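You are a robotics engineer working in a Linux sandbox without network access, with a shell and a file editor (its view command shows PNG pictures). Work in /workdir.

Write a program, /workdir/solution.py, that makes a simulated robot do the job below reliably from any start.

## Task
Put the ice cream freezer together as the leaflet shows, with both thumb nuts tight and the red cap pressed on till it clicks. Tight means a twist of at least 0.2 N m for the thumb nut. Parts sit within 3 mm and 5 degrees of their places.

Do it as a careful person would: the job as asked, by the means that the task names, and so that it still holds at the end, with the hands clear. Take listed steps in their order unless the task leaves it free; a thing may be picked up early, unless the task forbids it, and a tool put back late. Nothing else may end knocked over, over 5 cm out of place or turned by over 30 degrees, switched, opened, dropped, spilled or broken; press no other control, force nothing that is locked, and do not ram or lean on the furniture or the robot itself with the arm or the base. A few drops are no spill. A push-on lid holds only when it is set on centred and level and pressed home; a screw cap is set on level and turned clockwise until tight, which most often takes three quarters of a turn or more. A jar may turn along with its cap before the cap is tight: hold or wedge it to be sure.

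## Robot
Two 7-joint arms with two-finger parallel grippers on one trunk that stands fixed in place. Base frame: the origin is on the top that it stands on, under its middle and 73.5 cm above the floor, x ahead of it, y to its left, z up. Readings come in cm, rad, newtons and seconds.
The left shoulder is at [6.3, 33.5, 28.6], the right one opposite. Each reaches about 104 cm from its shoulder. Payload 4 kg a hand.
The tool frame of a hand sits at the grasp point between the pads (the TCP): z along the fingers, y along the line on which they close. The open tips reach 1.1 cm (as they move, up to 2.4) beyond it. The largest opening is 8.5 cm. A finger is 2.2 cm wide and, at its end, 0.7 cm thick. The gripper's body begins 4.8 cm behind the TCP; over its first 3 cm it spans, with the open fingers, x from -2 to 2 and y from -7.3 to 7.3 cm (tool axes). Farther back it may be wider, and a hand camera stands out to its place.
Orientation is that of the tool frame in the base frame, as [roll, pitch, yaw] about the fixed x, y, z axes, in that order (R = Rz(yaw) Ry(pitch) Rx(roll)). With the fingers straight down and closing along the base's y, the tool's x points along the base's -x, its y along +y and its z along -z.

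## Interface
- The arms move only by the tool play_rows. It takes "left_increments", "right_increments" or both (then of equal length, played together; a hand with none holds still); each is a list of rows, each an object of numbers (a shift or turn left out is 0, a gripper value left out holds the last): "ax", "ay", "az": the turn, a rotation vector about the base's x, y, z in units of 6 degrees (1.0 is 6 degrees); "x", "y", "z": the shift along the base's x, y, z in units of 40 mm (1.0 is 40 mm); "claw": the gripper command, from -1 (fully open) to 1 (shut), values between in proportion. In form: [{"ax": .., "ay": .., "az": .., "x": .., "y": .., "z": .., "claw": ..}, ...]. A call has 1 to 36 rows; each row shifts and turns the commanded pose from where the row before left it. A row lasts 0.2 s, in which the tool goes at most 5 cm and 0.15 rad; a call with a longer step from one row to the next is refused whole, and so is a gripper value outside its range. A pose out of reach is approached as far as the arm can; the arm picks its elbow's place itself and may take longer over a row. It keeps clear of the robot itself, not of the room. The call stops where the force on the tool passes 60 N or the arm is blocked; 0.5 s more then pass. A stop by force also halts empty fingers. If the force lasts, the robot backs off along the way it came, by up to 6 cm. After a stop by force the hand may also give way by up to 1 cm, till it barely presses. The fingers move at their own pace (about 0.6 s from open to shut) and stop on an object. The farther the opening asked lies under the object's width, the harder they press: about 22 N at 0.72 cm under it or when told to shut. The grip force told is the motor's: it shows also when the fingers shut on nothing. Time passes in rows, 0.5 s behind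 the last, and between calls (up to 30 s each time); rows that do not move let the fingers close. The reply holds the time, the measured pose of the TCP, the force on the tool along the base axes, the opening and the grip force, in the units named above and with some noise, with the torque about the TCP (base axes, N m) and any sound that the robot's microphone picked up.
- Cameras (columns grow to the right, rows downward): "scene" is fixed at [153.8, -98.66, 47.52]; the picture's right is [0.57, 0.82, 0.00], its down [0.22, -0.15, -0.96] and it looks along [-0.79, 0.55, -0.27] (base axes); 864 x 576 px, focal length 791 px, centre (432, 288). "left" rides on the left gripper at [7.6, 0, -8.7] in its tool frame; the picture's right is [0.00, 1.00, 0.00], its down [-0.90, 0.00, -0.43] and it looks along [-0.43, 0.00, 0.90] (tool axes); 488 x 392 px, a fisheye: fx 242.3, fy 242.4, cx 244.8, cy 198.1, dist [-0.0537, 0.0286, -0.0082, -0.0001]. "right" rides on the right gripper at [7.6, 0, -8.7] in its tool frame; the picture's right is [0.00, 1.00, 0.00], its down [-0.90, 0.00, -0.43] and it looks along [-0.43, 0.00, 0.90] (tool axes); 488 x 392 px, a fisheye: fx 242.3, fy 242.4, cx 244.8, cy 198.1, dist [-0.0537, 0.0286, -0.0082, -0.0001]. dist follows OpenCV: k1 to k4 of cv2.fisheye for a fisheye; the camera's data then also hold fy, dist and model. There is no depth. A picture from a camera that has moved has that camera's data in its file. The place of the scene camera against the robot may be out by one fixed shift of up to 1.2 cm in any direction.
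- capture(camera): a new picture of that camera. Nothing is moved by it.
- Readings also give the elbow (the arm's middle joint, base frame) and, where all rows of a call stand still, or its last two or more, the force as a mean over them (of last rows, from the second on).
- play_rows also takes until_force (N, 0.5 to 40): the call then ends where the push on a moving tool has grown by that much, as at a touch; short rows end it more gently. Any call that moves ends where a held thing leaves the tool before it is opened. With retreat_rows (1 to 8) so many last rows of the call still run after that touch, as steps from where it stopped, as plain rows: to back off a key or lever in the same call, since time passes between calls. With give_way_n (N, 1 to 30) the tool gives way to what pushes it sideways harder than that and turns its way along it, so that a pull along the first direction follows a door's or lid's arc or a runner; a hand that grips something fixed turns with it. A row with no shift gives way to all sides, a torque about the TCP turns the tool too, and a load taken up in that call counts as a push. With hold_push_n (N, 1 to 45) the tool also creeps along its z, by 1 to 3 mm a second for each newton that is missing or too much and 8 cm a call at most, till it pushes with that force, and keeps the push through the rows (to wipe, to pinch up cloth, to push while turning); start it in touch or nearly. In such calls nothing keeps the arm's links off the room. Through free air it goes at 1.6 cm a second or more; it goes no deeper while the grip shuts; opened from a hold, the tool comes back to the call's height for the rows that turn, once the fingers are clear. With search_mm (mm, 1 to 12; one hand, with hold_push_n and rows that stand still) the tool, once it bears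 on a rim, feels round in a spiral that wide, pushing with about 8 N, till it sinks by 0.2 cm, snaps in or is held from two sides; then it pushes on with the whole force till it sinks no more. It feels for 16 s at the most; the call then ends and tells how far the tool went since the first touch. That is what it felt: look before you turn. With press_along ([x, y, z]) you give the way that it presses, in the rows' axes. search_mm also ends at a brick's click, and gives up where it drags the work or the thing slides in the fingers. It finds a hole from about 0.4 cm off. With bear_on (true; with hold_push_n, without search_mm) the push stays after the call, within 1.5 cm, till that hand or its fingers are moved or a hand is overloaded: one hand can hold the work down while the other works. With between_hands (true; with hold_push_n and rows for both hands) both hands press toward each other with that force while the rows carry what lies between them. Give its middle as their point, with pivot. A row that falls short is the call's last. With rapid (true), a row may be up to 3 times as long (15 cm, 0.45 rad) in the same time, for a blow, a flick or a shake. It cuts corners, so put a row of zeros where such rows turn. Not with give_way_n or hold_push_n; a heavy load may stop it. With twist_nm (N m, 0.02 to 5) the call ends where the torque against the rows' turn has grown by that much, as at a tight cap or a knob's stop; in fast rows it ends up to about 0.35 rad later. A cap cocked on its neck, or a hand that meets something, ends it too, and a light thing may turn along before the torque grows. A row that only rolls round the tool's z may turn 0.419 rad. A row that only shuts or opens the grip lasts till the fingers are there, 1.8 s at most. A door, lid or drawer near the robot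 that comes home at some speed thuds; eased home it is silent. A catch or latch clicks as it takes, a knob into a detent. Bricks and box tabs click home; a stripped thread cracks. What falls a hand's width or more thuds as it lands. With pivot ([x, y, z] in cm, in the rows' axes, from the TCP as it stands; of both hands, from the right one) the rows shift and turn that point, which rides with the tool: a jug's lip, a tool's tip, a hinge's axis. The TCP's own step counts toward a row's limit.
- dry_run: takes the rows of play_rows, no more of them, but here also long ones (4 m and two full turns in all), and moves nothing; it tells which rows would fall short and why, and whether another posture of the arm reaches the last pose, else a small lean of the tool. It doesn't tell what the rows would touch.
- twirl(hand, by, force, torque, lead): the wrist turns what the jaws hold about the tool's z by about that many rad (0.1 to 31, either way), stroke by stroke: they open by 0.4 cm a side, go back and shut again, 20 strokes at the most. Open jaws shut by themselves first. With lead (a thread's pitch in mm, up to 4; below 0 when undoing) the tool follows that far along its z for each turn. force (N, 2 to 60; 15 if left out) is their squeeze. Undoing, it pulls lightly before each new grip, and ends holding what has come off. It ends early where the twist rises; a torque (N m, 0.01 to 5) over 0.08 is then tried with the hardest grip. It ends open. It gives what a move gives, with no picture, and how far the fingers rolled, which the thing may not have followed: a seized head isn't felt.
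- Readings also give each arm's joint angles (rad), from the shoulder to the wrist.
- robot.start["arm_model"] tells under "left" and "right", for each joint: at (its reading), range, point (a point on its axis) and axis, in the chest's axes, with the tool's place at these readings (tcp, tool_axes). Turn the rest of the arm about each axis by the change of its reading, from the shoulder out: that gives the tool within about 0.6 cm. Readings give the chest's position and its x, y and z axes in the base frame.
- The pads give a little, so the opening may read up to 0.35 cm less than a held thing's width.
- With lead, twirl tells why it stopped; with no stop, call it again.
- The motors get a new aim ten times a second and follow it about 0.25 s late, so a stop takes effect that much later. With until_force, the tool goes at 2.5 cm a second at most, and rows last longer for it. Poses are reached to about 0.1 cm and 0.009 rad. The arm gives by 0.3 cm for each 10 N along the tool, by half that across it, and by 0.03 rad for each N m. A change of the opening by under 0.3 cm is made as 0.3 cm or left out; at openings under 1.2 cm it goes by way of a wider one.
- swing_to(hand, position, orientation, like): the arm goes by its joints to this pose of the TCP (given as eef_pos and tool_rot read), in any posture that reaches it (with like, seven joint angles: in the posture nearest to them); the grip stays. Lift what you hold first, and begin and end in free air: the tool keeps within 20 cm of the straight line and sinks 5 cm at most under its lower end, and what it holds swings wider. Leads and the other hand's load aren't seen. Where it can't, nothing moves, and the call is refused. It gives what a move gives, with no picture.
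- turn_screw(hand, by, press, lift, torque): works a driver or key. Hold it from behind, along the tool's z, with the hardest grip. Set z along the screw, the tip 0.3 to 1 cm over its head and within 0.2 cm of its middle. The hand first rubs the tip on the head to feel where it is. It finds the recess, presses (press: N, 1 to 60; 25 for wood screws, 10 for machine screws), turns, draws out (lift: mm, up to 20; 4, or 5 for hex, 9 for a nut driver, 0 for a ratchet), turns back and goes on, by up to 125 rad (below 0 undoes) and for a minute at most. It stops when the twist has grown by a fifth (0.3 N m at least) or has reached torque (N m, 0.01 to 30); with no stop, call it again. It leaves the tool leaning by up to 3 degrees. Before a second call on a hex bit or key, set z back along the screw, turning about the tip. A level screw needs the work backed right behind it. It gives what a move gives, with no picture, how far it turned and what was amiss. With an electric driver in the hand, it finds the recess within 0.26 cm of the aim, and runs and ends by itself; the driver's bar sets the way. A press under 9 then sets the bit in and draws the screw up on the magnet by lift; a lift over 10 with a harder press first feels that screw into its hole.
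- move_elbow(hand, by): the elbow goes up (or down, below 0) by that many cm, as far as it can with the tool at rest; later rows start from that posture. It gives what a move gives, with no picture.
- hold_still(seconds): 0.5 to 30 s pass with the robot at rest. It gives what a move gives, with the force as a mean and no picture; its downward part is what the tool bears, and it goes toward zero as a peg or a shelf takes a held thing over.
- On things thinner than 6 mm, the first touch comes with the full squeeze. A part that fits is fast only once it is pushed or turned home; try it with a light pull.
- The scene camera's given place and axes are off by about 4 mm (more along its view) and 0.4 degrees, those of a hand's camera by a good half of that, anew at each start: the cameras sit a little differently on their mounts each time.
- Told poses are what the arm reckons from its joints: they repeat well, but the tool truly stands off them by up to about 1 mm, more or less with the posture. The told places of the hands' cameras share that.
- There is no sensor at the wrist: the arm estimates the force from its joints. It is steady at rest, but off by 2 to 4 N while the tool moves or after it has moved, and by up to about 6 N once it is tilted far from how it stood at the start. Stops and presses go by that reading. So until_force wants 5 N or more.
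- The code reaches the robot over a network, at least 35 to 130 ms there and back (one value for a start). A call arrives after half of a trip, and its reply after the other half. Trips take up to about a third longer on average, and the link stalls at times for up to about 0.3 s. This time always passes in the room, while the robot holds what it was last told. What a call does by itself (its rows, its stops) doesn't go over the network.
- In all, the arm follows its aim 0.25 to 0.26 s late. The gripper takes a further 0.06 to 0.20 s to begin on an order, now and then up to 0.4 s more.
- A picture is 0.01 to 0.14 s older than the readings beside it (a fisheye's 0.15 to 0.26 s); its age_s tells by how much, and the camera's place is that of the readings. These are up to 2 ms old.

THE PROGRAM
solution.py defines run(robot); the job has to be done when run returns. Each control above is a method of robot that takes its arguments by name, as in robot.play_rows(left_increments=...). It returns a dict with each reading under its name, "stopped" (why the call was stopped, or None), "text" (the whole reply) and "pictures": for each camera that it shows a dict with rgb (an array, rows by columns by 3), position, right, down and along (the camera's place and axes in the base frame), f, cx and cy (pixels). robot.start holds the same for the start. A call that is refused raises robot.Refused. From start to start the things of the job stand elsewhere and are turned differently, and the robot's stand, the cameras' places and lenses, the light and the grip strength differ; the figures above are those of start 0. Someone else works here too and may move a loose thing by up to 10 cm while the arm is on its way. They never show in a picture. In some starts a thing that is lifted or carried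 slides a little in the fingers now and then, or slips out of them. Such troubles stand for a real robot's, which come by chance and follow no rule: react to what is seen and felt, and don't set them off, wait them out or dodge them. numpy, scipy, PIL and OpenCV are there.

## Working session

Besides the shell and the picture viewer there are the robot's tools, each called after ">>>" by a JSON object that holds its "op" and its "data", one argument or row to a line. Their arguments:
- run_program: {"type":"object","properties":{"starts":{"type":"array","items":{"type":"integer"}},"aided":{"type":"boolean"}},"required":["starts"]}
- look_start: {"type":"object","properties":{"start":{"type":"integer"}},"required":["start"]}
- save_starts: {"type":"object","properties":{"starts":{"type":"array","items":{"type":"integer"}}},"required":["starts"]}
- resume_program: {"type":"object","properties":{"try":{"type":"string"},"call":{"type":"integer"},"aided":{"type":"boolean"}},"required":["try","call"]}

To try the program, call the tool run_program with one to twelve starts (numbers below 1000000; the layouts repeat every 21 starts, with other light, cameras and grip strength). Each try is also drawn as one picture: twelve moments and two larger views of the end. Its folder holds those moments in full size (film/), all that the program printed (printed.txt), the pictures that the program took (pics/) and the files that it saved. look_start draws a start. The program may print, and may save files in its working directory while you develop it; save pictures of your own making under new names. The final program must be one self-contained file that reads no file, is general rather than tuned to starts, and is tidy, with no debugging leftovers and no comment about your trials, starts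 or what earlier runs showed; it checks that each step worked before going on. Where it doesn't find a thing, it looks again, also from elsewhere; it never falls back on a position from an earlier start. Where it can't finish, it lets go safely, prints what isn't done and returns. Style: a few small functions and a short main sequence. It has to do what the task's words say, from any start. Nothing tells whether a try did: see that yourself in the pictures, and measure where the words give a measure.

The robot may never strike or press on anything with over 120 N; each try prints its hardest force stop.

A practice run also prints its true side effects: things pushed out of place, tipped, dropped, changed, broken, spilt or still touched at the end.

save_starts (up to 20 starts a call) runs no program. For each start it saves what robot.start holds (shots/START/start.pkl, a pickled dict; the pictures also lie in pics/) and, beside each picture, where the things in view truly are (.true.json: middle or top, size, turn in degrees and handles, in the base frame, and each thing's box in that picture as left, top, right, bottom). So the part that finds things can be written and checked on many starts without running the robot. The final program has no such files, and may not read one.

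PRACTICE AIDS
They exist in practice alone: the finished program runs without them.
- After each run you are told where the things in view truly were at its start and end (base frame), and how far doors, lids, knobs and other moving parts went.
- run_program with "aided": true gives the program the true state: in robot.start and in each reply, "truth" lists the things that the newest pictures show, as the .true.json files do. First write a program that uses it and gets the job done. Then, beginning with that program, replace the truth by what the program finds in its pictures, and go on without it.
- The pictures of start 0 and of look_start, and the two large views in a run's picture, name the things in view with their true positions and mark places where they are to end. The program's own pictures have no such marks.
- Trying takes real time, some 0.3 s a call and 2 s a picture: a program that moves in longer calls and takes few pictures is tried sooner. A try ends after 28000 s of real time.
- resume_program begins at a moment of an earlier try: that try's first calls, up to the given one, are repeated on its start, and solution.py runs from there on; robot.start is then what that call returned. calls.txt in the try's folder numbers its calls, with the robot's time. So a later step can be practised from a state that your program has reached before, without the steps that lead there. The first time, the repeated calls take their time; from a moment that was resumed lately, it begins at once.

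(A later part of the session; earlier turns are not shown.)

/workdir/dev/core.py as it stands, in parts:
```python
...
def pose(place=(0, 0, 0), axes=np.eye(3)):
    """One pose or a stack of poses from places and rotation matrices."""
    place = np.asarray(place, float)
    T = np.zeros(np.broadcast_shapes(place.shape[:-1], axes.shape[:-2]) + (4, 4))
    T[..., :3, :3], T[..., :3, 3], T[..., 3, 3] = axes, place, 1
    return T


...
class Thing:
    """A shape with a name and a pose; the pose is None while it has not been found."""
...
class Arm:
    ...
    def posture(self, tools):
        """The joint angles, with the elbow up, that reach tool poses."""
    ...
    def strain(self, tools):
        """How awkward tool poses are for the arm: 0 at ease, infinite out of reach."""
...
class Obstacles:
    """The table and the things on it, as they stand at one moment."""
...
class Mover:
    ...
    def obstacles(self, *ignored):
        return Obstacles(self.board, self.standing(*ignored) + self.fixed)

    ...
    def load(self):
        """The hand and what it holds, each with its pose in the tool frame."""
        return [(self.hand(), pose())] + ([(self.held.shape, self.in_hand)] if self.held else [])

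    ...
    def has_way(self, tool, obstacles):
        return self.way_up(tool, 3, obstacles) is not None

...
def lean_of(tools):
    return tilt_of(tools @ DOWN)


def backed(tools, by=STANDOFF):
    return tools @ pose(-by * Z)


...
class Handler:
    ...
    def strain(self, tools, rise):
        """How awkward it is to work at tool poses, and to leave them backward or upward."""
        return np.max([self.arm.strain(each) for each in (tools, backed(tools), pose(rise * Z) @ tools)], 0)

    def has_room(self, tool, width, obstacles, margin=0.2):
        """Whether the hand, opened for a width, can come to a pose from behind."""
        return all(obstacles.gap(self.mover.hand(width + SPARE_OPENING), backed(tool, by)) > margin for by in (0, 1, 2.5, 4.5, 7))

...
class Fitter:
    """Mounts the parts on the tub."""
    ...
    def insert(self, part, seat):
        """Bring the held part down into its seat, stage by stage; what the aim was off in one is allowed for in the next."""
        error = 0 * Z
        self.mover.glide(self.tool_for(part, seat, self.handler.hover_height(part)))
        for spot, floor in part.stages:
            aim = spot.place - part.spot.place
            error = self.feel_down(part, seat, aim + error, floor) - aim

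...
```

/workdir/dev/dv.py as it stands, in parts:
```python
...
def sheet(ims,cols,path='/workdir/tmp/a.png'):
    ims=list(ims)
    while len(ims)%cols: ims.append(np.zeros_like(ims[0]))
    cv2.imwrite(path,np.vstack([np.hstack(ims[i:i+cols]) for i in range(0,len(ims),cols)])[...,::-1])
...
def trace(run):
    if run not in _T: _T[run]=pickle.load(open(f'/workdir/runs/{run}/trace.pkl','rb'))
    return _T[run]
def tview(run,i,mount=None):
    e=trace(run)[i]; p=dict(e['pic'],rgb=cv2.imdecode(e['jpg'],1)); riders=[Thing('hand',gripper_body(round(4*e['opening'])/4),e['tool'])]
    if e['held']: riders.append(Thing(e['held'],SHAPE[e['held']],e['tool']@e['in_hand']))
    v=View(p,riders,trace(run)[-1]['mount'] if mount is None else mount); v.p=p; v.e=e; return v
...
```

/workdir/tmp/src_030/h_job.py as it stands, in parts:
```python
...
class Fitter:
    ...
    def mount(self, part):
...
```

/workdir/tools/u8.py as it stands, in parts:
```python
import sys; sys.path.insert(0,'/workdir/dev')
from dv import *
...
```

```bash
cd /workdir/dev && cat > ../tools/v1.py <<'E'
import sys; sys.path.insert(0,'/workdir/dev')
from dv import *
ims=[]
for a in sys.argv[1:]:
    run,idx=a.split(':')
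    for i in idx.split(','):
        v=tview(run,int(i)); im=v.p['rgb'].copy(); cv2.putText(im,f'{run} p{i}',(3,12),0,0.45,(255,255,0),1); ims.append(im)
sheet(ims,3)
E
OMP_NUM_THREADS=1 python ../tools/v1.py 031_start1:21,22,23 031_start3:21,22,23
```

```text
(no output)
```

View /workdir/tmp/a.png

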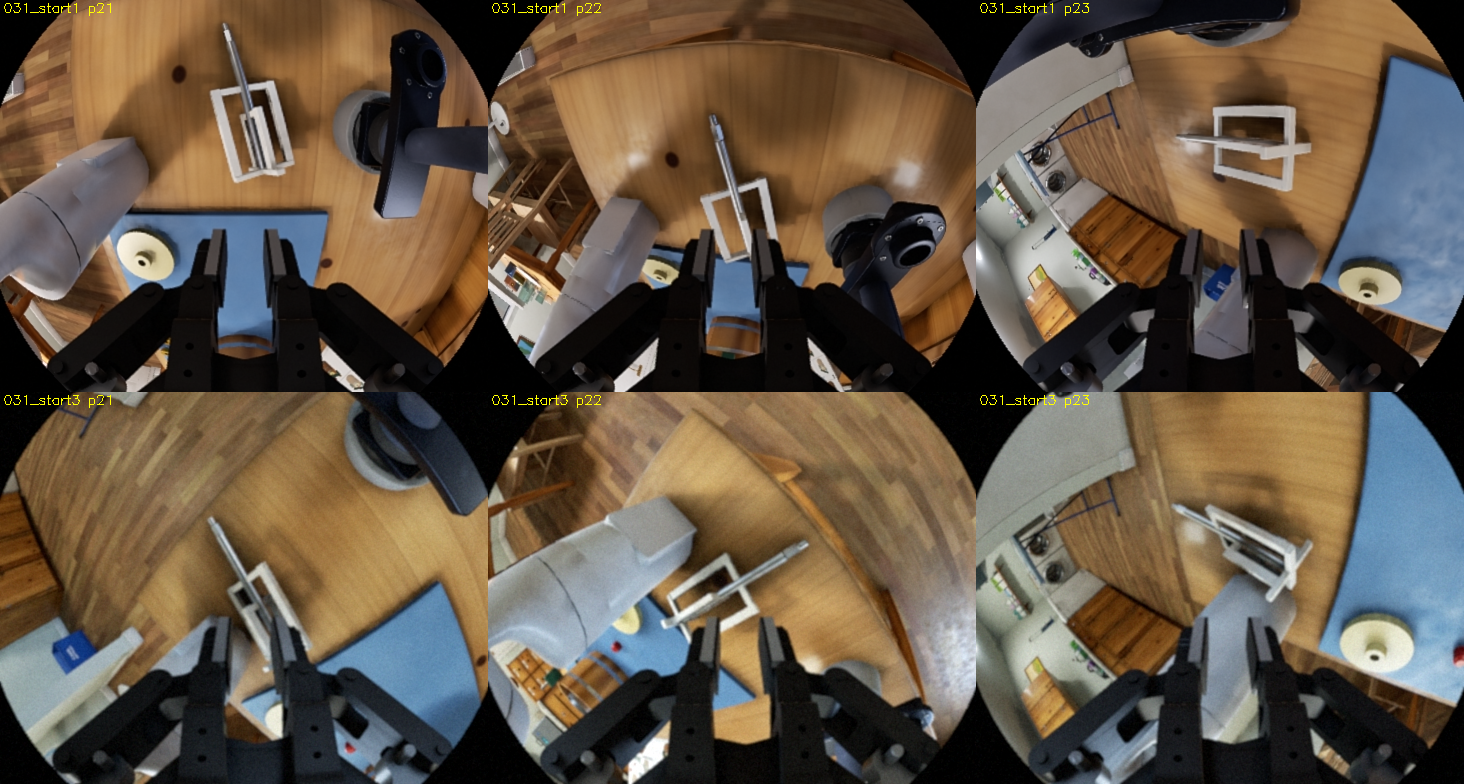

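```bash
cd /workdir && ls shots | head -30 | tr '\n' ' '; ls dev tools; python - <<'E'
import pickle,numpy as np
np.set_printoptions(precision=3,suppress=True)
for s in (0,1,5):
    try: d=pickle.load(open(f'/workdir/shots/{s}/start.pkl','rb'))
    except Exception as e: print(e); continue
    m=d['arm_model']['right']; print(s,np.array(m['range']).T, m['point'][0], d['chest position'])
E
```

```text
0 1 10 11 12 13 14 15 16 17 18 19 2 20 3 4 5 6 7 8 9 dev:
__pycache__
cal.py
collect.py
core.py
dimfit.py
dims.py
dv.py
lib0.py
tracer.py
vis.py

tools:
ba.py
build.py
dev.sh
ed.py
fit1.py
hand.py
mont.py
par.sh
shots.py
show1.py
sum.py
t1.py
t2.py
t3.py
t4.py
t5.py
table.py
u1.py
u2.py
u3.py
u4.py
u5.py
u6.py
u7.py
u8.py
v1.py
0 [[-3.054 -2.199 -3.054  0.035 -3.054 -2.042 -3.054]
 [ 3.054  2.199  3.054  2.531  3.054  2.042  3.054]] [6.0, -33.0, -12.83] [-0.01, -0.0, 28.58]
1 [[-3.054 -2.199 -3.054  0.035 -3.054 -2.042 -3.054]
 [ 3.054  2.199  3.054  2.531  3.054  2.042  3.054]] [6.0, -33.0, -12.83] [0.01, 0.01, 28.57]
5 [[-3.054 -2.199 -3.054  0.035 -3.054 -2.042 -3.054]
 [ 3.054  2.199  3.054  2.531  3.054  2.042  3.054]] [6.0, -33.0, -12.83] [-0.0, -0.0, 28.59]
```

```bash
cd /workdir/dev && cat > mock.py <<'E'
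from dv import *
class Mock:
    class Refused(Exception): pass
    def __init__(s,start=0): s.start=pickle.load(open(f'/workdir/shots/{start%21}/start.pkl','rb'))
def set_tool(arm,T,opening=None,joints=None):
    arm.reply=dict(arm.reply); arm.reply['right_eef_pos']=T[:3,3].tolist(); arm.reply['right_tool_rot']=Rotation.from_matrix(T[:3,:3]).as_euler('xyz').tolist()
    arm.reply['right_joint angles']=(arm.posture(T) if joints is None else joints).tolist()
    if opening is not None: arm.reply['right_grip_width']=opening
def fitter_at(run,i):
    """Fitter in the state of picture i (things as known at the NEXT picture if there is one)."""
    tr=trace(run); e=tr[i]; f=Fitter(Mock(int(run.split('start')[1])))
    for t in f.mover.things+[f.mover.board]: t.pose=e['things'][t.name]
    set_tool(f.arm,e['tool'],e['opening']); f.scout.mount[:]=e['mount']
    f.by={t.name:t for t in f.mover.things}
    if e['held']: f.mover.held=f.by[e['held']]; f.mover.in_hand=e['in_hand']
    return f
E
cat > ../tools/p1.py <<'E'
import sys; sys.path.insert(0,'/workdir/dev')
from mock import *
run,i,name=sys.argv[1],int(sys.argv[2]),sys.argv[3]
f=fitter_at(run,i); part=f.by[name]; h=f.handler; arm=f.arm
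print(part.pose.round(2), part.centre)
tools=part.pose@part.grasps
ok=lean_of(tools)<1.3
print('lean ok',ok.sum()); s0=np.isfinite(arm.strain(tools))&ok; print('reach',s0.sum()); s1=np.isfinite(h.strain(tools,4))&ok; print('reach+back',s1.sum())
ob=f.mover.obstacles()
room=np.array([h.has_room(tools[k],part.widths[k],ob) for k in np.flatnonzero(s0)]); print('room',room.sum(), 'room&back', (room&s1[s0]).sum())
for k in np.flatnonzero(s0)[room][:40]:
    print(k,tools[k][:3,3].round(1),'z',tools[k][:3,2].round(2),'q',arm.posture(tools[k]).round(2),'qb',arm.posture(backed(tools[k])).round(2),s1[k],f.mover.has_way(backed(tools[k]),ob))
E
OMP_NUM_THREADS=1 python ../tools/p1.py 031_start1 24 dasher;  OMP_NUM_THREADS=1 python ../tools/p1.py 031_start3 24 dasher; OMP_NUM_THREADS=1 python ../tools/p1.py 031_start4 84 crank; OMP_NUM_THREADS=1 python ../tools/p1.py 031_start17 81 crank
```

```text
[[ -0.16   0.25  -0.95   5.51]
 [  0.9   -0.35  -0.25 -13.54]
 [ -0.4   -0.9   -0.17   3.62]
 [  0.     0.     0.     1.  ]] [ -3.15 -15.77   2.06]
lean ok 534
reach 287
reach+back 273
room 0 room&back 0
[[ -0.05  -0.21  -0.98  10.53]
 [ -0.92  -0.38   0.13 -23.54]
 [ -0.39   0.9   -0.18   3.66]
 [  0.     0.     0.     1.  ]] [  1.66 -22.39   2.04]
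lean ok 534
reach 236
reach+back 209
room 0 room&back 0
[[  0.58   0.12   0.81  87.77]
 [  0.79   0.19  -0.59 -31.95]
 [ -0.22   0.98   0.01   2.46]
 [  0.     0.     0.     1.  ]] [ 91.86 -31.14   1.82]
lean ok 360
reach 84
reach+back 84
room 0 room&back 0
[[  0.48  -0.06   0.87  87.54]
 [ -0.84   0.25   0.48 -32.48]
 [ -0.25  -0.97   0.06   2.57]
 [  0.     0.     0.     1.  ]] [ 91.53 -33.75   1.98]
lean ok 366
reach 93
reach+back 90
room 0 room&back 0
```

```bash
cd /workdir/dev && cat > ../tools/p2.py <<'E'
import sys; sys.path.insert(0,'/workdir/dev')
from mock import *
run,i,name=sys.argv[1],int(sys.argv[2]),sys.argv[3]
f=fitter_at(run,i); part=f.by[name]; h=f.handler; arm=f.arm
tools=part.pose@part.grasps
ok=(lean_of(tools)<1.3)&np.isfinite(arm.strain(tools))
obs={'table':Obstacles(Thing('b',BOARD,None),[Thing('x',NUT,pose((0,200,0)))]),'part':Obstacles(Thing('b',BOARD,None),[part]),'fixed':Obstacles(Thing('b',BOARD,None),f.mover.fixed),'all':f.mover.obstacles()}
rows=[]
for k in np.flatnonzero(ok):
    hand=f.mover.hand(part.widths[k]+SPARE_OPENING)
    g=[min(o.gap(hand,backed(tools[k],by)) for by in (0,1,2.5,4.5,7)) for o in obs.values()]
    rows.append((g[-1],k,g))
rows.sort(key=lambda r:-r[0])
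print(list(obs))
for _,k,g in rows[:10]: print(k,np.array(g),'w',part.widths[k],'cost',part.costs[k],tools[k][:3,3].round(1),'z',tools[k][:3,2].round(2),'y',tools[k][:3,1].round(2),arm.posture(tools[k]).round(1))
E
for a in "031_start1 24 dasher" "031_start3 24 dasher" "031_start4 84 crank" "031_start17 81 crank"; do OMP_NUM_THREADS=1 python ../tools/p2.py $a; done;  OMP_NUM_THREADS=1 python ../tools/v1.py 031_start4:81,82,83 031_start17:78,79,80
```

```text
['table', 'part', 'fixed', 'all']
416 [0.16 0.16 0.16 0.16] w 1.08 cost 2.4 [ -7.4 -16.6   3. ] z [ 0.2  -0.11 -0.97] y [ 0.22 -0.96  0.15] [ 2.4  0.6  0.   2.4  0.2  0.4 -2.3]
1244 [0.16 0.16 0.16 0.16] w 1.08 cost 2.4 [ -7.4 -16.6   3. ] z [ 0.2  -0.11 -0.97] y [-0.22  0.96 -0.15] [2.4 0.6 0.  2.4 0.2 0.4 0.9]
1169 [0.04 0.04 0.04 0.04] w 1.08 cost 2.4 [ -7.7 -17.1   2.9] z [ 0.38  0.2  -0.9 ] y [-0.27  0.96  0.1 ] [ 2.8  0.6  0.   2.4  0.8  0.5 -0.1]
419 [-0.06 -0.06 -0.06 -0.06] w 1.08 cost 2.4 [ -7.9 -16.7   2.9] z [ 0.44 -0.04 -0.9 ] y [ 0.22 -0.96  0.15] [ 2.6  0.7  0.   2.3  0.3  0.6 -2.6]
1241 [-0.06 -0.06 -0.06 -0.06] w 1.08 cost 2.4 [ -7.9 -16.7   2.9] z [ 0.44 -0.04 -0.9 ] y [-0.22  0.96 -0.15] [2.6 0.7 0.  2.3 0.3 0.6 0.5]
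1166 [-0.11 -0.11 -0.11 -0.11] w 1.08 cost 2.4 [ -8.1 -17.2   2.7] z [ 0.6   0.25 -0.76] y [-0.27  0.96  0.1 ] [ 2.9  0.8  0.   2.2  0.6  0.8 -0.1]
415 [-0.13 -0.13 -0.13 -0.13] w 1.08 cost 1.2 [ -7.4 -16.6   2.7] z [ 0.2  -0.11 -0.97] y [ 0.22 -0.96  0.15] [ 2.4  0.6  0.   2.4  0.2  0.4 -2.3]
1243 [-0.13 -0.13 -0.13 -0.13] w 1.08 cost 1.2 [ -7.4 -16.6   2.7] z [ 0.2  -0.11 -0.97] y [-0.22  0.96 -0.15] [2.4 0.6 0.  2.4 0.2 0.4 0.8]
422 [-0.2 -0.2 -0.2 -0.2] w 1.08 cost 2.4 [ -8.2 -16.8   2.7] z [ 0.65  0.03 -0.76] y [ 0.22 -0.96  0.15] [ 2.7  0.8  0.   2.1  0.4  0.9 -2.8]
1238 [-0.2 -0.2 -0.2 -0.2] w 1.08 cost 2.4 [ -8.2 -16.8   2.7] z [ 0.65  0.03 -0.76] y [-0.22  0.96 -0.15] [2.7 0.8 0.  2.1 0.4 0.9 0.4]
['table', 'part', 'fixed', 'all']
593 [-0.01 -0.01 -0.01 -0.01] w 1.08 cost 2.4 [ -3.1 -21.6   2.9] z [ 0.41 -0.16 -0.9 ] y [ 0.15  0.98 -0.11] [2.5 0.7 0.  2.4 0.2 0.5 0.3]
590 [-0.15 -0.15 -0.15 -0.15] w 1.08 cost 2.4 [ -3.4 -21.6   2.6] z [ 0.63 -0.18 -0.76] y [ 0.15  0.98 -0.11] [2.6 0.8 0.  2.2 0.2 0.8 0.2]
518 [-0.22 -0.22 -0.22 -0.22] w 1.08 cost 2.4 [ -3.5 -21.9   2.6] z [ 0.66  0.05 -0.75] y [0.1  0.98 0.15] [ 2.8  0.8  0.   2.3  0.4  0.7 -0.2]
592 [-0.28 -0.28 -0.28 -0.28] w 1.08 cost 1.2 [ -2.9 -21.6   2.6] z [ 0.41 -0.16 -0.9 ] y [ 0.15  0.98 -0.11] [2.5 0.7 0.  2.4 0.3 0.5 0.3]
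589 [-0.38 -0.38 -0.38 -0.38] w 1.08 cost 1.2 [ -3.3 -21.6   2.4] z [ 0.63 -0.18 -0.76] y [ 0.15  0.98 -0.11] [2.6 0.8 0.  2.2 0.2 0.8 0.2]
517 [-0.45 -0.45 -0.45 -0.45] w 1.08 cost 1.2 [ -3.3 -21.9   2.4] z [ 0.66  0.05 -0.75] y [0.1  0.98 0.15] [ 2.8  0.8  0.   2.3  0.4  0.7 -0.2]
665 [-0.47 -0.47 -0.47 -0.47] w 1.08 cost 2.4 [ -3.  -21.2   2.8] z [ 0.37 -0.4  -0.84] y [ 0.18  0.91 -0.36] [2.3 0.7 0.  2.3 0.  0.7 0.7]
1571 [-0.47 -0.47 -0.47 -0.47] w 1.08 cost 2.4 [ -3.  -21.2   2.8] z [ 0.37 -0.4  -0.84] y [-0.18 -0.91  0.36] [ 2.3  0.7  0.   2.3  0.   0.7 -2.4]
1637 [-0.5 -0.5 -0.5 -0.5] w 1.08 cost 2.4 [ -2.  -20.9   2.7] z [-0.19 -0.55 -0.81] y [-0.21 -0.78  0.58] [ 1.6  0.8  0.   2.4 -0.4  0.6 -1.5]
743 [-0.5 -0.5 -0.5 -0.5] w 1.08 cost 2.4 [ -2.  -20.9   2.7] z [-0.19 -0.55 -0.81] y [ 0.21  0.78 -0.58] [ 1.6  0.8  0.   2.4 -0.4  0.6  1.6]
['table', 'part', 'fixed', 'all']
824 [-0.33 -0.33 -0.33 -0.33] w 2.2 cost 5.4 [ 93.2 -28.1   2.3] z [ 0.64 -0.6  -0.48] y [-0.58 -0.79  0.22] [ 0.3  1.6  0.   0.4  1.2  1.  -1.5]
243 [ 0.94 -0.34  0.94 -0.34] w 2.18 cost 3.0 [ 87.7 -31.5   3.9] z [ 0.49 -0.55 -0.68] y [-0.58 -0.79  0.22] [ 0.3  1.3  0.   0.7  1.   0.9 -1.3]
478 [ 1.14 -0.34  1.14 -0.34] w 2.18 cost 4.2 [ 87.6 -31.4   4.1] z [ 0.49 -0.55 -0.68] y [ 0.58  0.79 -0.22] [0.3 1.3 0.  0.7 1.  0.9 1.8]
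244 [ 1.14 -0.34  1.14 -0.34] w 2.18 cost 4.2 [ 87.6 -31.4   4.1] z [ 0.49 -0.55 -0.68] y [-0.58 -0.79  0.22] [ 0.3  1.3  0.   0.7  1.   0.9 -1.3]
245 [ 1.35 -0.34  1.35 -0.34] w 2.18 cost 5.4 [ 87.4 -31.2   4.3] z [ 0.49 -0.55 -0.68] y [-0.58 -0.79  0.22] [ 0.3  1.3  0.   0.7  1.   0.9 -1.3]
479 [ 1.35 -0.34  1.35 -0.34] w 2.18 cost 5.4 [ 87.4 -31.2   4.3] z [ 0.49 -0.55 -0.68] y [ 0.58  0.79 -0.22] [0.3 1.3 0.  0.7 1.  0.9 1.8]
477 [ 0.94 -0.34  0.94 -0.34] w 2.18 cost 3.0 [ 87.7 -31.5   3.9] z [ 0.49 -0.55 -0.68] y [ 0.58  0.79 -0.22] [0.3 1.3 0.  0.7 1.  0.9 1.8]
306 [ 0.32  0.32  0.32 -0.44] w 2.18 cost 3.0 [ 87.8 -33.9   3.9] z [ 0.44  0.59 -0.68] y [-0.39 -0.55 -0.74] [-0.3  1.4 -0.   0.5 -0.9  1.1  0.1]
308 [ 0.72  0.72  0.72 -0.45] w 2.18 cost 5.4 [ 87.6 -34.2   4.3] z [ 0.44  0.59 -0.68] y [-0.39 -0.55 -0.74] [-0.3  1.4 -0.   0.6 -0.9  1.1  0.1]
310 [ 0.08  0.08  0.08 -0.45] w 2.18 cost 4.2 [ 87.3 -33.6   4. ] z [ 0.63  0.42 -0.65] y [-0.39 -0.55 -0.74] [-0.2  1.2 -0.   1.1 -1.3  0.6  0.5]
['table', 'part', 'fixed', 'all']
1253 [-0.13 -0.13 -0.13 -0.13] w 2.2 cost 5.4 [ 92.9 -36.9   2.8] z [ 0.57  0.51 -0.64] y [ 0.48 -0.84 -0.25] [-0.3  1.5 -0.   0.4 -0.9  0.9  1.1]
839 [-0.13 -0.13 -0.13 -0.13] w 2.2 cost 5.4 [ 92.9 -36.9   2.8] z [ 0.57  0.51 -0.64] y [-0.48  0.84  0.25] [-0.3  1.5 -0.   0.4 -0.9  0.9 -2. ]
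1256 [-0.28 -0.28 -0.28 -0.28] w 2.2 cost 5.4 [ 92.5 -36.9   2.3] z [ 0.72  0.54 -0.43] y [ 0.48 -0.84 -0.25] [-0.3  1.4 -0.   0.7 -1.5  0.8  1.8]
1252 [-0.32 -0.32 -0.32 -0.32] w 2.2 cost 4.2 [ 93.  -36.7   2.6] z [ 0.57  0.51 -0.64] y [ 0.48 -0.84 -0.25] [-0.3  1.5 -0.   0.4 -0.9  1.   1.1]
838 [-0.32 -0.32 -0.32 -0.32] w 2.2 cost 4.2 [ 93.  -36.7   2.6] z [ 0.57  0.51 -0.64] y [-0.48  0.84  0.25] [-0.3  1.5 -0.   0.4 -0.9  1.  -2. ]
261 [ 1.02 -0.34  1.02 -0.34] w 2.18 cost 3.0 [ 87.4 -33.    3.9] z [ 0.57  0.51 -0.64] y [-0.48  0.84  0.25] [-0.2  1.3 -0.   0.9 -1.2  0.8 -1.7]
263 [ 1.4  -0.34  1.4  -0.34] w 2.18 cost 5.4 [ 87.1 -33.3   4.3] z [ 0.57  0.51 -0.64] y [-0.48  0.84  0.25] [-0.3  1.2 -0.   1.  -1.2  0.8 -1.7]
264 [ 1.17 -0.34  1.17 -0.34] w 2.18 cost 3.0 [ 87.8 -32.8   4.3] z [ 0.38  0.45 -0.81] y [-0.48  0.84  0.25] [-0.2  1.4 -0.   0.5 -0.6  1.1 -2.2]
457 [ 1.42 -0.34  1.42 -0.34] w 2.18 cost 4.2 [ 87.7 -33.    4.5] z [ 0.38  0.45 -0.81] y [ 0.48 -0.84 -0.25] [-0.2  1.3 -0.   0.5 -0.6  1.1  0.9]
459 [ 1.02 -0.34  1.02 -0.34] w 2.18 cost 3.0 [ 87.4 -33.    3.9] z [ 0.57  0.51 -0.64] y [ 0.48 -0.84 -0.25] [-0.2  1.3 -0.   0.9 -1.2  0.8  1.5]
```

View /workdir/tmp/a.png

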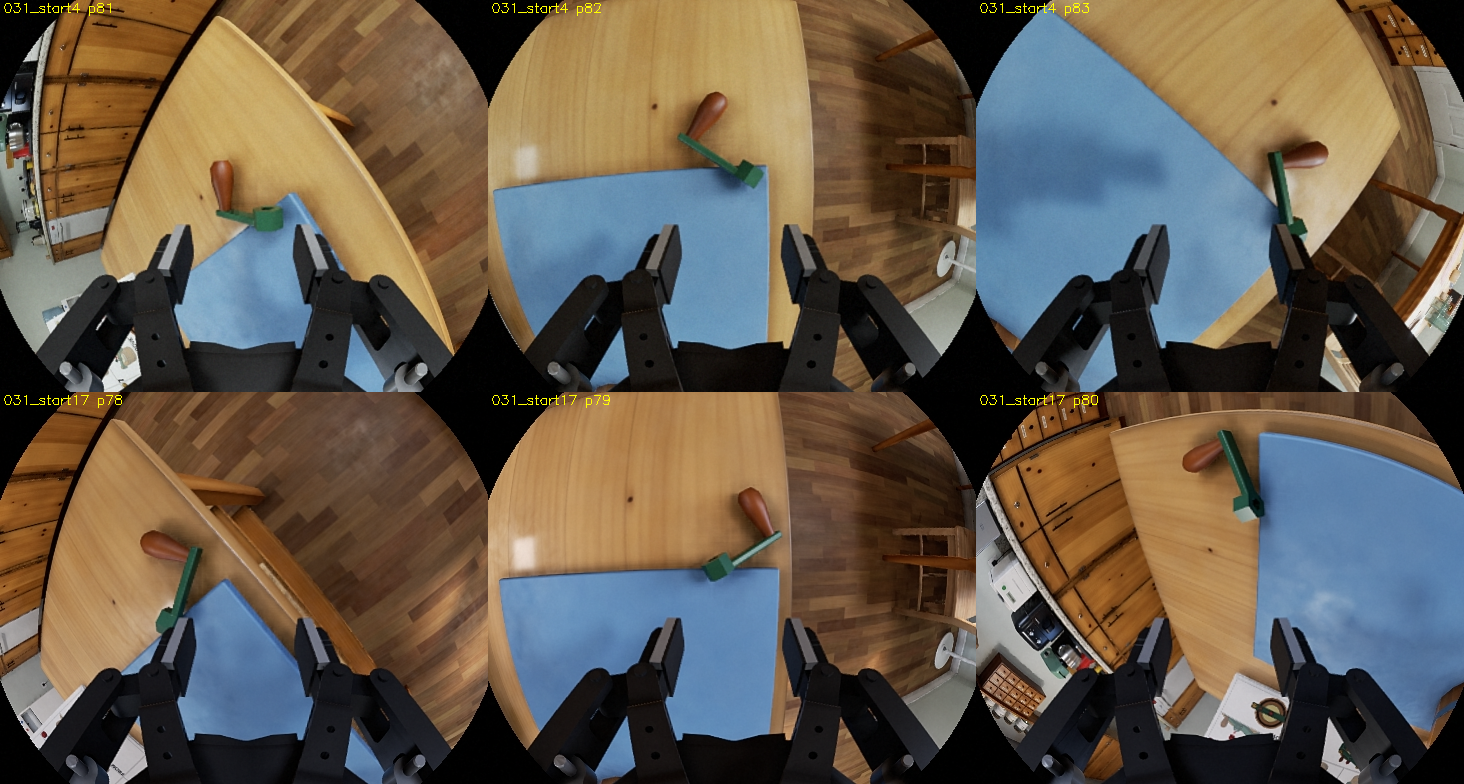

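```bash
cd /workdir && show(){ awk -v a=$2 -v b=$3 '{match($0,/#[0-9]+/); n=substr($0,RSTART+1,RLENGTH-1)+0; if(n>=a&&n<=b)print}' runs/$1/log.txt | sed 's/  */ /g' | cut -c1-260; }; show 031_start6 113 152; echo; show 031_start6 270 298; echo; show 031_start6 430 475; echo; show 031_start2 375 411
```

```text
[ 232.7 348 #113] search q 0.66 fit 0.66/16 p21-23 dasher [29.74 -6.24 10.22] tilt 0.1 yaw -8.7 | err [ 0.04 0.06 -0.08] true tilt 0 yaw 171.0
[ 232.7 348 #113] choose_grasp (np.int64(1080), True) cost 0.0 lean 0 tool tilt 0 q [ 0.8 0.3 0. 2. -0. 0.8 -0.2]
[ 232.7 348 #113] > pick dasher
[ 240.4 353 #117] track True fit 0.61/1 p24 dasher [29.77 -6.25 10.22] tilt 0.2 yaw -8.7 | err [ 0.07 0.05 -0.08] true tilt 0 yaw 171.0
[ 245.6 355 #119] lower short [-0.01 0.01 0.09] F [-1.2 0. 0.2]
[ 249.5 360 #123] gauge_load fits [0.61 0.6 0.63] p25 in hand [-0.19 0.09 14.42] z [0.08 0.02] dasher [29.77 -6.35 13.15] tilt 0.4 yaw -8.5 | err [ 0.07 -0.05 -0.15] true tilt 0 yaw 171.0
[ 249.5 360 #123] pick opening 1.09
[ 249.5 360 #123] > sight dasher
[ 257.8 366 #126] follow [[30.0, -6.0, 37.0], 'swing', [51.0, -16.0, 35.0]]
[ 263.3 375 #132] gauge_load fits [0.59 0.6 0.6 ] p27 in hand [-0.18 0.08 14.42] z [-0.04 0.12] dasher [ 46.45 -11.79 29.18] tilt 0.1 yaw -2.5 | err [ 0.15 0.01 -0.12] true tilt 1 yaw 178.0
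[ 263.3 375 #132] track True fit 0.81/1 p27 tub [ 50.45 -16.48 9.96] tilt 0.1 yaw -2.2 | err [ 0.05 0.12 -0.04] true tilt 0 yaw -2.0
[ 263.3 375 #132] track True fit 0.71/1 p27 can [ 50.52 -16.37 8.78] tilt 0.3 yaw -63.4 | err [0.02 0.13 0.08] true tilt 0 yaw -42.0
[ 263.3 375 #132] > insert dasher
[ 301.3 400 #141] lower short [ 0.09 -0.01 1.14] F [ 0.4 -0.3 3.2] part at [ 50.57 -16.4 3.64]
[ 302.3 405 #143] gauge_load fits [0.23 0.24 0.28] p28 in hand [-0.17 0.11 14.42] z [-0.07 0.07] dasher [ 50.71 -16.27 12.71] tilt 0.1 yaw -2.2 | err [0.11 0.03 0.61] true tilt 1 yaw 178.0
[ 307.8 409 #144] lower short [ 0.03 -0.01 1.15] F [-1.7 -0.3 -1.3] part at [ 50.49 -16.5 3.65]
[ 308.8 414 #146] gauge_load fits [0.23 0.25 0.29] p29 in hand [-0.15 0.1 14.42] z [-0.09 0.15] dasher [ 50.52 -16.28 12.71] tilt 0.2 yaw -2.1 | err [0.12 0.02 0.61] true tilt 0 yaw 178.0
[ 313.6 418 #147] lower short [ 0.05 -0.05 1.14] F [-2.9 0.3 2. ] part at [ 50.67 -16.46 3.64]
[ 314.7 422 #149] gauge_load fits [0.2 0.21 0.26] p30 in hand [-0.16 0.07 14.42] z [-0.11 0.24] dasher [ 50.7 -16.29 12.71] tilt 0.2 yaw -2.0 | err [0.1 0.01 0.61] true tilt 1 yaw 178.0
[ 319.1 426 #150] lower short [ 0.07 -0.03 1.17] F [-0.6 -1.1 1.6] part at [ 50.54 -16.39 3.67]
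[ 320.2 431 #152] gauge_load fits [0.23 0.23 0.26] p31 in hand [-0.17 0.08 14.42] z [-0.1 0.18] dasher [ 50.67 -16.29 12.7 ] tilt 0.2 yaw -2.1 | err [0.07 0.01 0.6 ] true tilt 0 yaw 178.0

[ 573.4 752 #270] lower short [ 0.02 -0.05 1.01] F [-0.3 -0.9 2.1] part at [ 50.34 -16.59 3.51]
[ 574.4 756 #272] gauge_load fits [0.28 0.28 0.3 ] p71 in hand [-0.03 0.05 14.42] z [-0.09 0.33] dasher [ 50.44 -16.5 12.55] tilt 0.3 yaw -2.6 | err [0.24 0.2 0.45] true tilt 0 yaw 177.0
[ 580.3 760 #273] lower short [0.01 0.01 1.01] F [-0.3 -0.6 1.5] part at [ 50.74 -16.27 3.51]
[ 581.4 763 #275] gauge_load fits [0.21 0.21 0.25] p72 in hand [-0.03 0.04 14.42] z [-0.09 0.35] dasher [ 50.82 -16.18 12.55] tilt 0.3 yaw -1.8 | err [0.22 0.22 0.45] true tilt 0 yaw 177.0
[ 586.8 768 #276] lower short [0.03 0.04 1.04] F [ 0.7 -1.7 1.4] part at [ 50.15 -16.36 3.54]
[ 587.9 771 #278] gauge_load fits [0.27 0.26 0.3 ] p73 in hand [-0.03 0.06 14.42] z [-0.09 0.3 ] dasher [ 50.27 -16.26 12.58] tilt 0.1 yaw -2.2 | err [0.27 0.14 0.48] true tilt 1 yaw 177.0
[ 587.9 771 #278] ! insert it would not go into its place
[ 587.9 771 #278] > get_clear
[ 594.3 776 #279] > set_down
[ 606.8 784 #284] follow [[50.0, -16.0, 36.0], [29.0, -14.0, 36.0], [29.0, -14.0, 36.0], [29.0, -14.0, 36.0], [29.0, -14.0, 20.0]]
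[ 613.9 788 #285] lower short [-0.01 -0.1 0.56] F [-1. 0.8 1.2] part at [ 28.61 -13.84 1.73]
[ 617.2 790 #287] > locate dasher
[ 633.8 801 #298] search q 0.66 fit 0.66/16 p74-76 dasher [ 28.5 -13.89 10.18] tilt 0.6 yaw -3.5 | err [-0. 0.01 -0.12] true tilt 0 yaw 177.0
[ 633.8 801 #298] choose_grasp (np.int64(1008), True) cost 0.0 lean 0 tool tilt 0 q [ 0.7 0.2 0. 2.2 -0. 0.7 -0.2]
[ 633.8 801 #298] > pick dasher

[ 899.4 969 #434] search q 0.76 fit 0.76/16 p99-101 bridge [ 75.53 -24.87 2.26] tilt 0.0 yaw -19.2 | err [ 0.03 0.03 -0.04] true tilt 0 yaw 161.0
[ 899.4 969 #434] choose_grasp (np.int64(72), True) cost 0.0 lean 0 tool tilt 0 q [ 0.1 1.2 0. 0.6 -0. 1.3 -0.5]
[ 899.4 969 #434] > pick bridge
[ 915.4 976 #440] track True fit 0.71/1 p102 bridge [ 75.54 -24.9 2.26] tilt 0.0 yaw -19.2 | err [ 0.04 -0. -0.04] true tilt 0 yaw 161.0
[ 920.5 979 #442] lower short [ 0.03 0.02 -0. ] F [-0.9 0.6 0.9]
[ 921.7 980 #443] ! pick the fingers did not close on it as they should
[ 921.7 980 #443] > get_clear
[ 924.6 981 #445] > locate bridge
[ 959.9 999 #462] search q 0.72 fit 0.72/16 p103-105 bridge [ 74.79 -18.18 2.27] tilt 1.1 yaw -18.3 | err [-0.01 0.12 -0.03] true tilt 0 yaw 162.0
[ 986.5 1014 #473] search q 0.79 fit 0.79/16 p106-108 bridge [ 74.76 -18.24 2.25] tilt 0.3 yaw 161.7 | err [-0.04 0.06 -0.05] true tilt 0 yaw 162.0
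[ 986.5 1014 #473] choose_grasp (np.int64(0), True) cost 0.0 lean 0 tool tilt 0 q [ 0.2 1.2 0. 0.6 0. 1.3 -0.5]
[ 986.5 1014 #473] > pick bridge

[ 824.1 840 #379] search q 0.68 fit 0.71/16 p76-78 first thumb nut [ 38.99 -35.61 1.89] tilt 0.8 yaw 152.8 | err [ 0.09 -0.01 -0.11] true tilt 0 yaw -13.0
[ 824.1 840 #379] choose_grasp (np.int64(144), True) cost 0.0 lean 0 tool tilt 0 q [-0.1 0.6 -0. 2.2 0. 0.4 0.1]
[ 824.1 840 #379] > pick first thumb nut
[ 845.0 849 #385] track True fit 0.65/1 p79 first thumb nut [ 38.95 -35.64 1.89] tilt 0.0 yaw 152.8 | err [ 0.05 -0.04 -0.11] true tilt 0 yaw -13.0
[ 850.1 852 #387] lower short [0.03 0.01 0.03] F [-1.5 -1.7 2.3]
[ 851.4 852 #388] ! pick the fingers did not close on it as they should
[ 851.4 852 #388] > get_clear
[ 854.6 853 #390] > locate first thumb nut
[ 864.9 860 #399] search q 0.68 fit 0.69/16 p80-82 first thumb nut [ 46.93 -31.5 1.83] tilt 2.1 yaw -148.0 | err [ 0.03 -0. -0.17] true tilt 0 yaw -7.0
[ 889.5 873 #410] search q 0.70 fit 0.70/16 p83-85 first thumb nut [ 46.92 -31.51 1.89] tilt 0.6 yaw -131.0 | err [ 0.02 -0.01 -0.11] true tilt 0 yaw -7.0
[ 889.5 873 #410] choose_grasp (np.int64(1512), True) cost 0.0 lean 0 tool tilt 0 q [ 0. 0.6 0. 2. -0. 0.5 0. ]
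[ 889.5 873 #410] > pick first thumb nut
```

```bash
cd /workdir && cat > tools/show.sh <<'E'
awk -v a=$2 -v b=$3 '{match($0,/#[0-9]+/); n=substr($0,RSTART+1,RLENGTH-1)+0; if(n>=a&&n<=b)print}' /workdir/runs/$1/log.txt | sed 's/  */ /g; s/\[ /[/g' | cut -c1-${4:-250}
E
bash tools/show.sh 031_start15 515 622; bash tools/show.sh 031_start15 698 740; cd dev; OMP_NUM_THREADS=1 python ../tools/v1.py 031_start15:104,105,106,135,136,137
```

```text
[1407.6 1258 #516] gauge_load fits [0.57 0.6 0.7 ] p89 in hand [0.13 0.09 2.61] z [1.87 0.08] crank [28.6 -14.6 7.2] tilt 1.9 yaw -65.4 | err [-0. 0.1 0.2] true tilt 0 yaw -65.0
[1407.6 1258 #516] pick opening 2.52
[1407.6 1259 #516] > sight crank
[1417.4 1265 #521] follow [[27.0, -12.0, 8.0], [32.0, -13.0, 8.0], [32.0, -13.0, 25.0], [54.0, -17.0, 25.0], [54.0, -17.0, 25.0]]
[1420.6 1269 #526] gauge_load fits [0.64 0.64 0.65] p91 in hand [0.14 0.1 2.61] z [1.87 0.08] crank [50.52 -20.38 25.35] tilt 0.1 yaw 175.3 | err [0.12 -0.18 0.25] true tilt 2 yaw 176.0
[1420.6 1269 #526] track True fit 0.71/1 p91 tub [54.31 -17.07 9.96] tilt 0.1 yaw 174.9 | err [-0.09 -0.17 -0.04] true tilt 0 yaw -5.0
[1420.6 1270 #526] track True fit 0.48/21 p91 dasher [54.35 -16.89 11.95] tilt 0.8 yaw -5.5 | err [0.05 -0.09 -0.15] true tilt 0 yaw -4.0
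[1420.6 1270 #526] > insert crank
[1434.5 1281 #532] lower short [0.03 -0.09 0.62] F [0.1 -4.2 2.4] part at [54.27 -17.02 18.72]
[1445.5 1287 #540] track True fit 0.79/1 p93 tub [54.33 -17.08 9.96] tilt 0.1 yaw 174.8 | err [-0.07 -0.18 -0.04] true tilt 0 yaw -5.0
[1445.5 1288 #540] track True fit 0.41/21 p93 crank [50.9 -16.63 21.11] tilt 2.6 yaw 174.8 | err [-0.1 -0.13 -0.19] true tilt 4 yaw 175.0
[1445.5 1288 #540] is_seated True off seat [-0.14 0.11 -0.21] off tub [-0.22 0.25]
[1445.5 1288 #540] > fit red cap
[1445.5 1288 #540] > locate red cap
[1479.8 1307 #553] search q 0.69 fit 0.69/16 p94-96 red cap [52.38 -27.5 2.02] tilt 1.7 yaw 133.2 | err [-0.12 -0.2 -0.08] true tilt 0 yaw -162.0
[1479.8 1309 #553] choose_grasp (np.int64(1724), False) cost 2.4 lean 30 tool tilt 30 q [-0.2 0.9 -0. 1.5 -0.5 1.1 -0.6]
[1479.8 1309 #553] > pick red cap
[1502.5 1318 #559] track True fit 0.76/1 p97 red cap [52.26 -27.46 2.02] tilt 0.0 yaw 133.2 | err [-0.24 -0.16 -0.08] true tilt 0 yaw -162.0
[1507.7 1321 #561] lower short [0.01 -0.06 0.09] F [0.9 -2. 0.9]
[1511.6 1324 #565] gauge_load fits [0.54 0.55 0.55] p98 in hand [0.53 0.09 3.48] z [-28.66 -0.71] red cap [52.09 -27.5 4.92] tilt 0.7 yaw 132.0 | err [-0.21 -0.1 -0.08] true tilt 1 yaw -162.0
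[1511.6 1324 #565] pick opening 1.96
[1511.6 1324 #565] > set_down
[1511.6 1367 #565] ! set_down there is no place to set it down
[1511.6 1367 #565] > get_clear
[1543.2 1383 #566] > set_down
[1569.5 1414 #571] follow [[53.0, -29.0, 15.0], [32.0, -22.0, 15.0], [32.0, -22.0, 15.0], [32.0, -22.0, 15.0], [32.0, -22.0, 9.0]]
[1577.0 1420 #572] lower short [-0.05 -0.05 -0.04] F [0.3 -2.7 -0.4] part at [31.69 -20.73 1.17]
[1580.1 1421 #574] > locate red cap
[1624.8 1443 #591] search q 0.57 fit 0.57/16 p99-101 red cap [31.83 -20.71 2.16] tilt 1.0 yaw -65.9 | err [0.03 -0.01 0.06] true tilt 0 yaw -162.0
[1624.8 1443 #591] choose_grasp (np.int64(1296), True) cost 0.0 lean 0 tool tilt 0 q [0.4 0.5 0. 2.4 -0. 0.3 -0. ]
[1624.8 1443 #591] > pick red cap
[1632.8 1446 #595] track True fit 0.70/1 p102 red cap [31.8 -20.81 2.16] tilt 0.0 yaw -65.9 | err [-0. -0.11 0.06] true tilt 0 yaw -162.0
[1638.0 1448 #597] lower short [0.03 -0.01 0.1 ] F [0.3 -2.3 0.1]
[1641.9 1452 #601] gauge_load fits [0.48 0.48 0.52] p103 in hand [0.05 0.09 2.99] z [-0.11 0.18] red cap [31.73 -20.88 5.13] tilt 0.3 yaw -61.8 | err [-0.07 -0.18 0.03] true tilt 0 yaw -162.0
[1641.9 1452 #601] pick opening 1.96
[1641.9 1452 #601] > sight red cap
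[1650.3 1458 #604] follow [[32.0, -21.0, 30.0], 'swing', [54.0, -17.0, 25.0]]
[1653.4 1463 #609] gauge_load fits [0.59 0.6 0.61] p105 in hand [0.07 0.1 2.99] z [-0.13 0.15] red cap [55.25 -20.18 23.37] tilt 0.3 yaw -65.3 | err [0.05 -0.28 -0.03] true tilt 0 yaw -166.0
[1653.4 1463 #609] track True fit 0.75/1 p105 tub [54.35 -17.05 9.96] tilt 0.1 yaw 175.5 | err [-0.05 -0.15 -0.04] true tilt 0 yaw -5.0
[1653.4 1463 #609] track False fit 0.29/21 p105 crank [50.92 -16.63 21.11] tilt 2.6 yaw 175.5 | err [-0.08 -0.13 -0.19] true tilt 4 yaw 175.0
[1653.4 1463 #609] > insert red cap
[1663.3 1470 #615] lower short [-0.02 0.03 1.3 ] F [-0.2 -1.3 2. ] part at [54.07 -16.82 21.21]
[1664.4 1473 #617] gauge_load fits [0.43 0.45 0.5 ] p106 in hand [0.1 0.08 2.99] z [-0.25 0.45] red cap [53.97 -16.81 22.09] tilt 0.4 yaw -60.3 | err [-0.03 -0.21 -0.01] true tilt 1 yaw -165.0
[1668.3 1476 #618] lower short [-0. 0.01 1.29] F [-1.6 -2. 2.8] part at [53.98 -16.85 21.2 ]
[1669.3 1478 #620] gauge_load fits [0.47 0.51 0.53] p107 in hand [0.12 0.06 2.99] z [-2.43 0.08] red cap [53.86 -16.82 22.1 ] tilt 2.2 yaw -64.9 | err [-0.04 -0.22 -0. ] true tilt 1 yaw -169.0
[1673.8 1482 #621] lower short [0.03 0.03 1.33] F [0.1 -2.9 1.1] part at [54.2 -16.85 21.23]
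[1803.8 1619 #698] gauge_load fits [0.53 0.53 0.55] p133 in hand [0.12 0.05 2.99] z [-2.42 0.57] red cap [53.85 -17. 22.14] tilt 0.3 yaw -64.6 | err [0.05 -0.2 0.04] true tilt 2 yaw -172.0
[1807.8 1623 #699] lower short [0.01 0.01 1.31] F [-0.8 -2.6 2.5] part at [54.2 -16.79 21.21]
[1808.8 1625 #701] gauge_load fits [0.51 0.52 0.53] p134 in hand [0.13 0.05 2.99] z [-2.43 0.59] red cap [54.08 -16.79 22.11] tilt 0.2 yaw -64.4 | err [-0.02 -0.19 0.01] true tilt 2 yaw -172.0
[1813.0 1628 #702] lower short [-0.02 -0.02 1.32] F [-0.9 0.2 2.2] part at [53.76 -16.89 21.22]
[1814.1 1630 #704] gauge_load fits [0.46 0.46 0.47] p135 in hand [0.12 0.05 2.99] z [-2.42 0.61] red cap [53.61 -16.92 22.12] tilt 0.2 yaw -64.3 | err [0.01 -0.22 0.02] true tilt 2 yaw -172.0
[1820.1 1635 #705] lower short [0.02 0.02 0.48] F [-0.1 -0.8 2.6] part at [54.35 -16.89 20.38]
[1828.4 1640 #713] track True fit 0.76/1 p137 tub [54.36 -17.09 9.96] tilt 0.2 yaw 174.9 | err [-0.04 -0.19 -0.04] true tilt 0 yaw -5.0
[1828.4 1641 #713] track True fit 0.55/21 p137 red cap [54.26 -17.02 21.19] tilt 0.6 yaw -63.6 | err [-0.04 -0.22 -0.11] true tilt 0 yaw -174.0
[1828.4 1641 #713] is_seated True off seat [0.18 -0.14 -0.11] off tub [-0.11 0.07]
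[1828.4 1641 #713] > press_home red cap
[1842.8 1646 #720] lower short [0.05 -0.03 -0.15] F [-0.6 -1.6 1. ]
[1845.8 1652 #725] ~ play_rows ['heard: snap'] stopped in row 19 (right hand): the force on the tool changed by as much as was asked; the commanded pose now 
[1859.1 1657 #732] track True fit 0.77/1 p139 tub [54.36 -17. 9.96] tilt 0.2 yaw 175.1 | err [-0.04 -0.1 -0.04] true tilt 0 yaw -5.0
[1859.1 1657 #732] track True fit 0.56/21 p139 red cap [54.34 -16.9 21.15] tilt 0.3 yaw -64.7 | err [0.04 -0.1 -0.05] true tilt 0 yaw -174.0
[1859.1 1657 #732] is_seated True off seat [0.25 -0.11 -0.15] off tub [-0.05 0.1 ]
[1859.1 1657 #732] > get_clear
[1863.2 1659 #734] end
```

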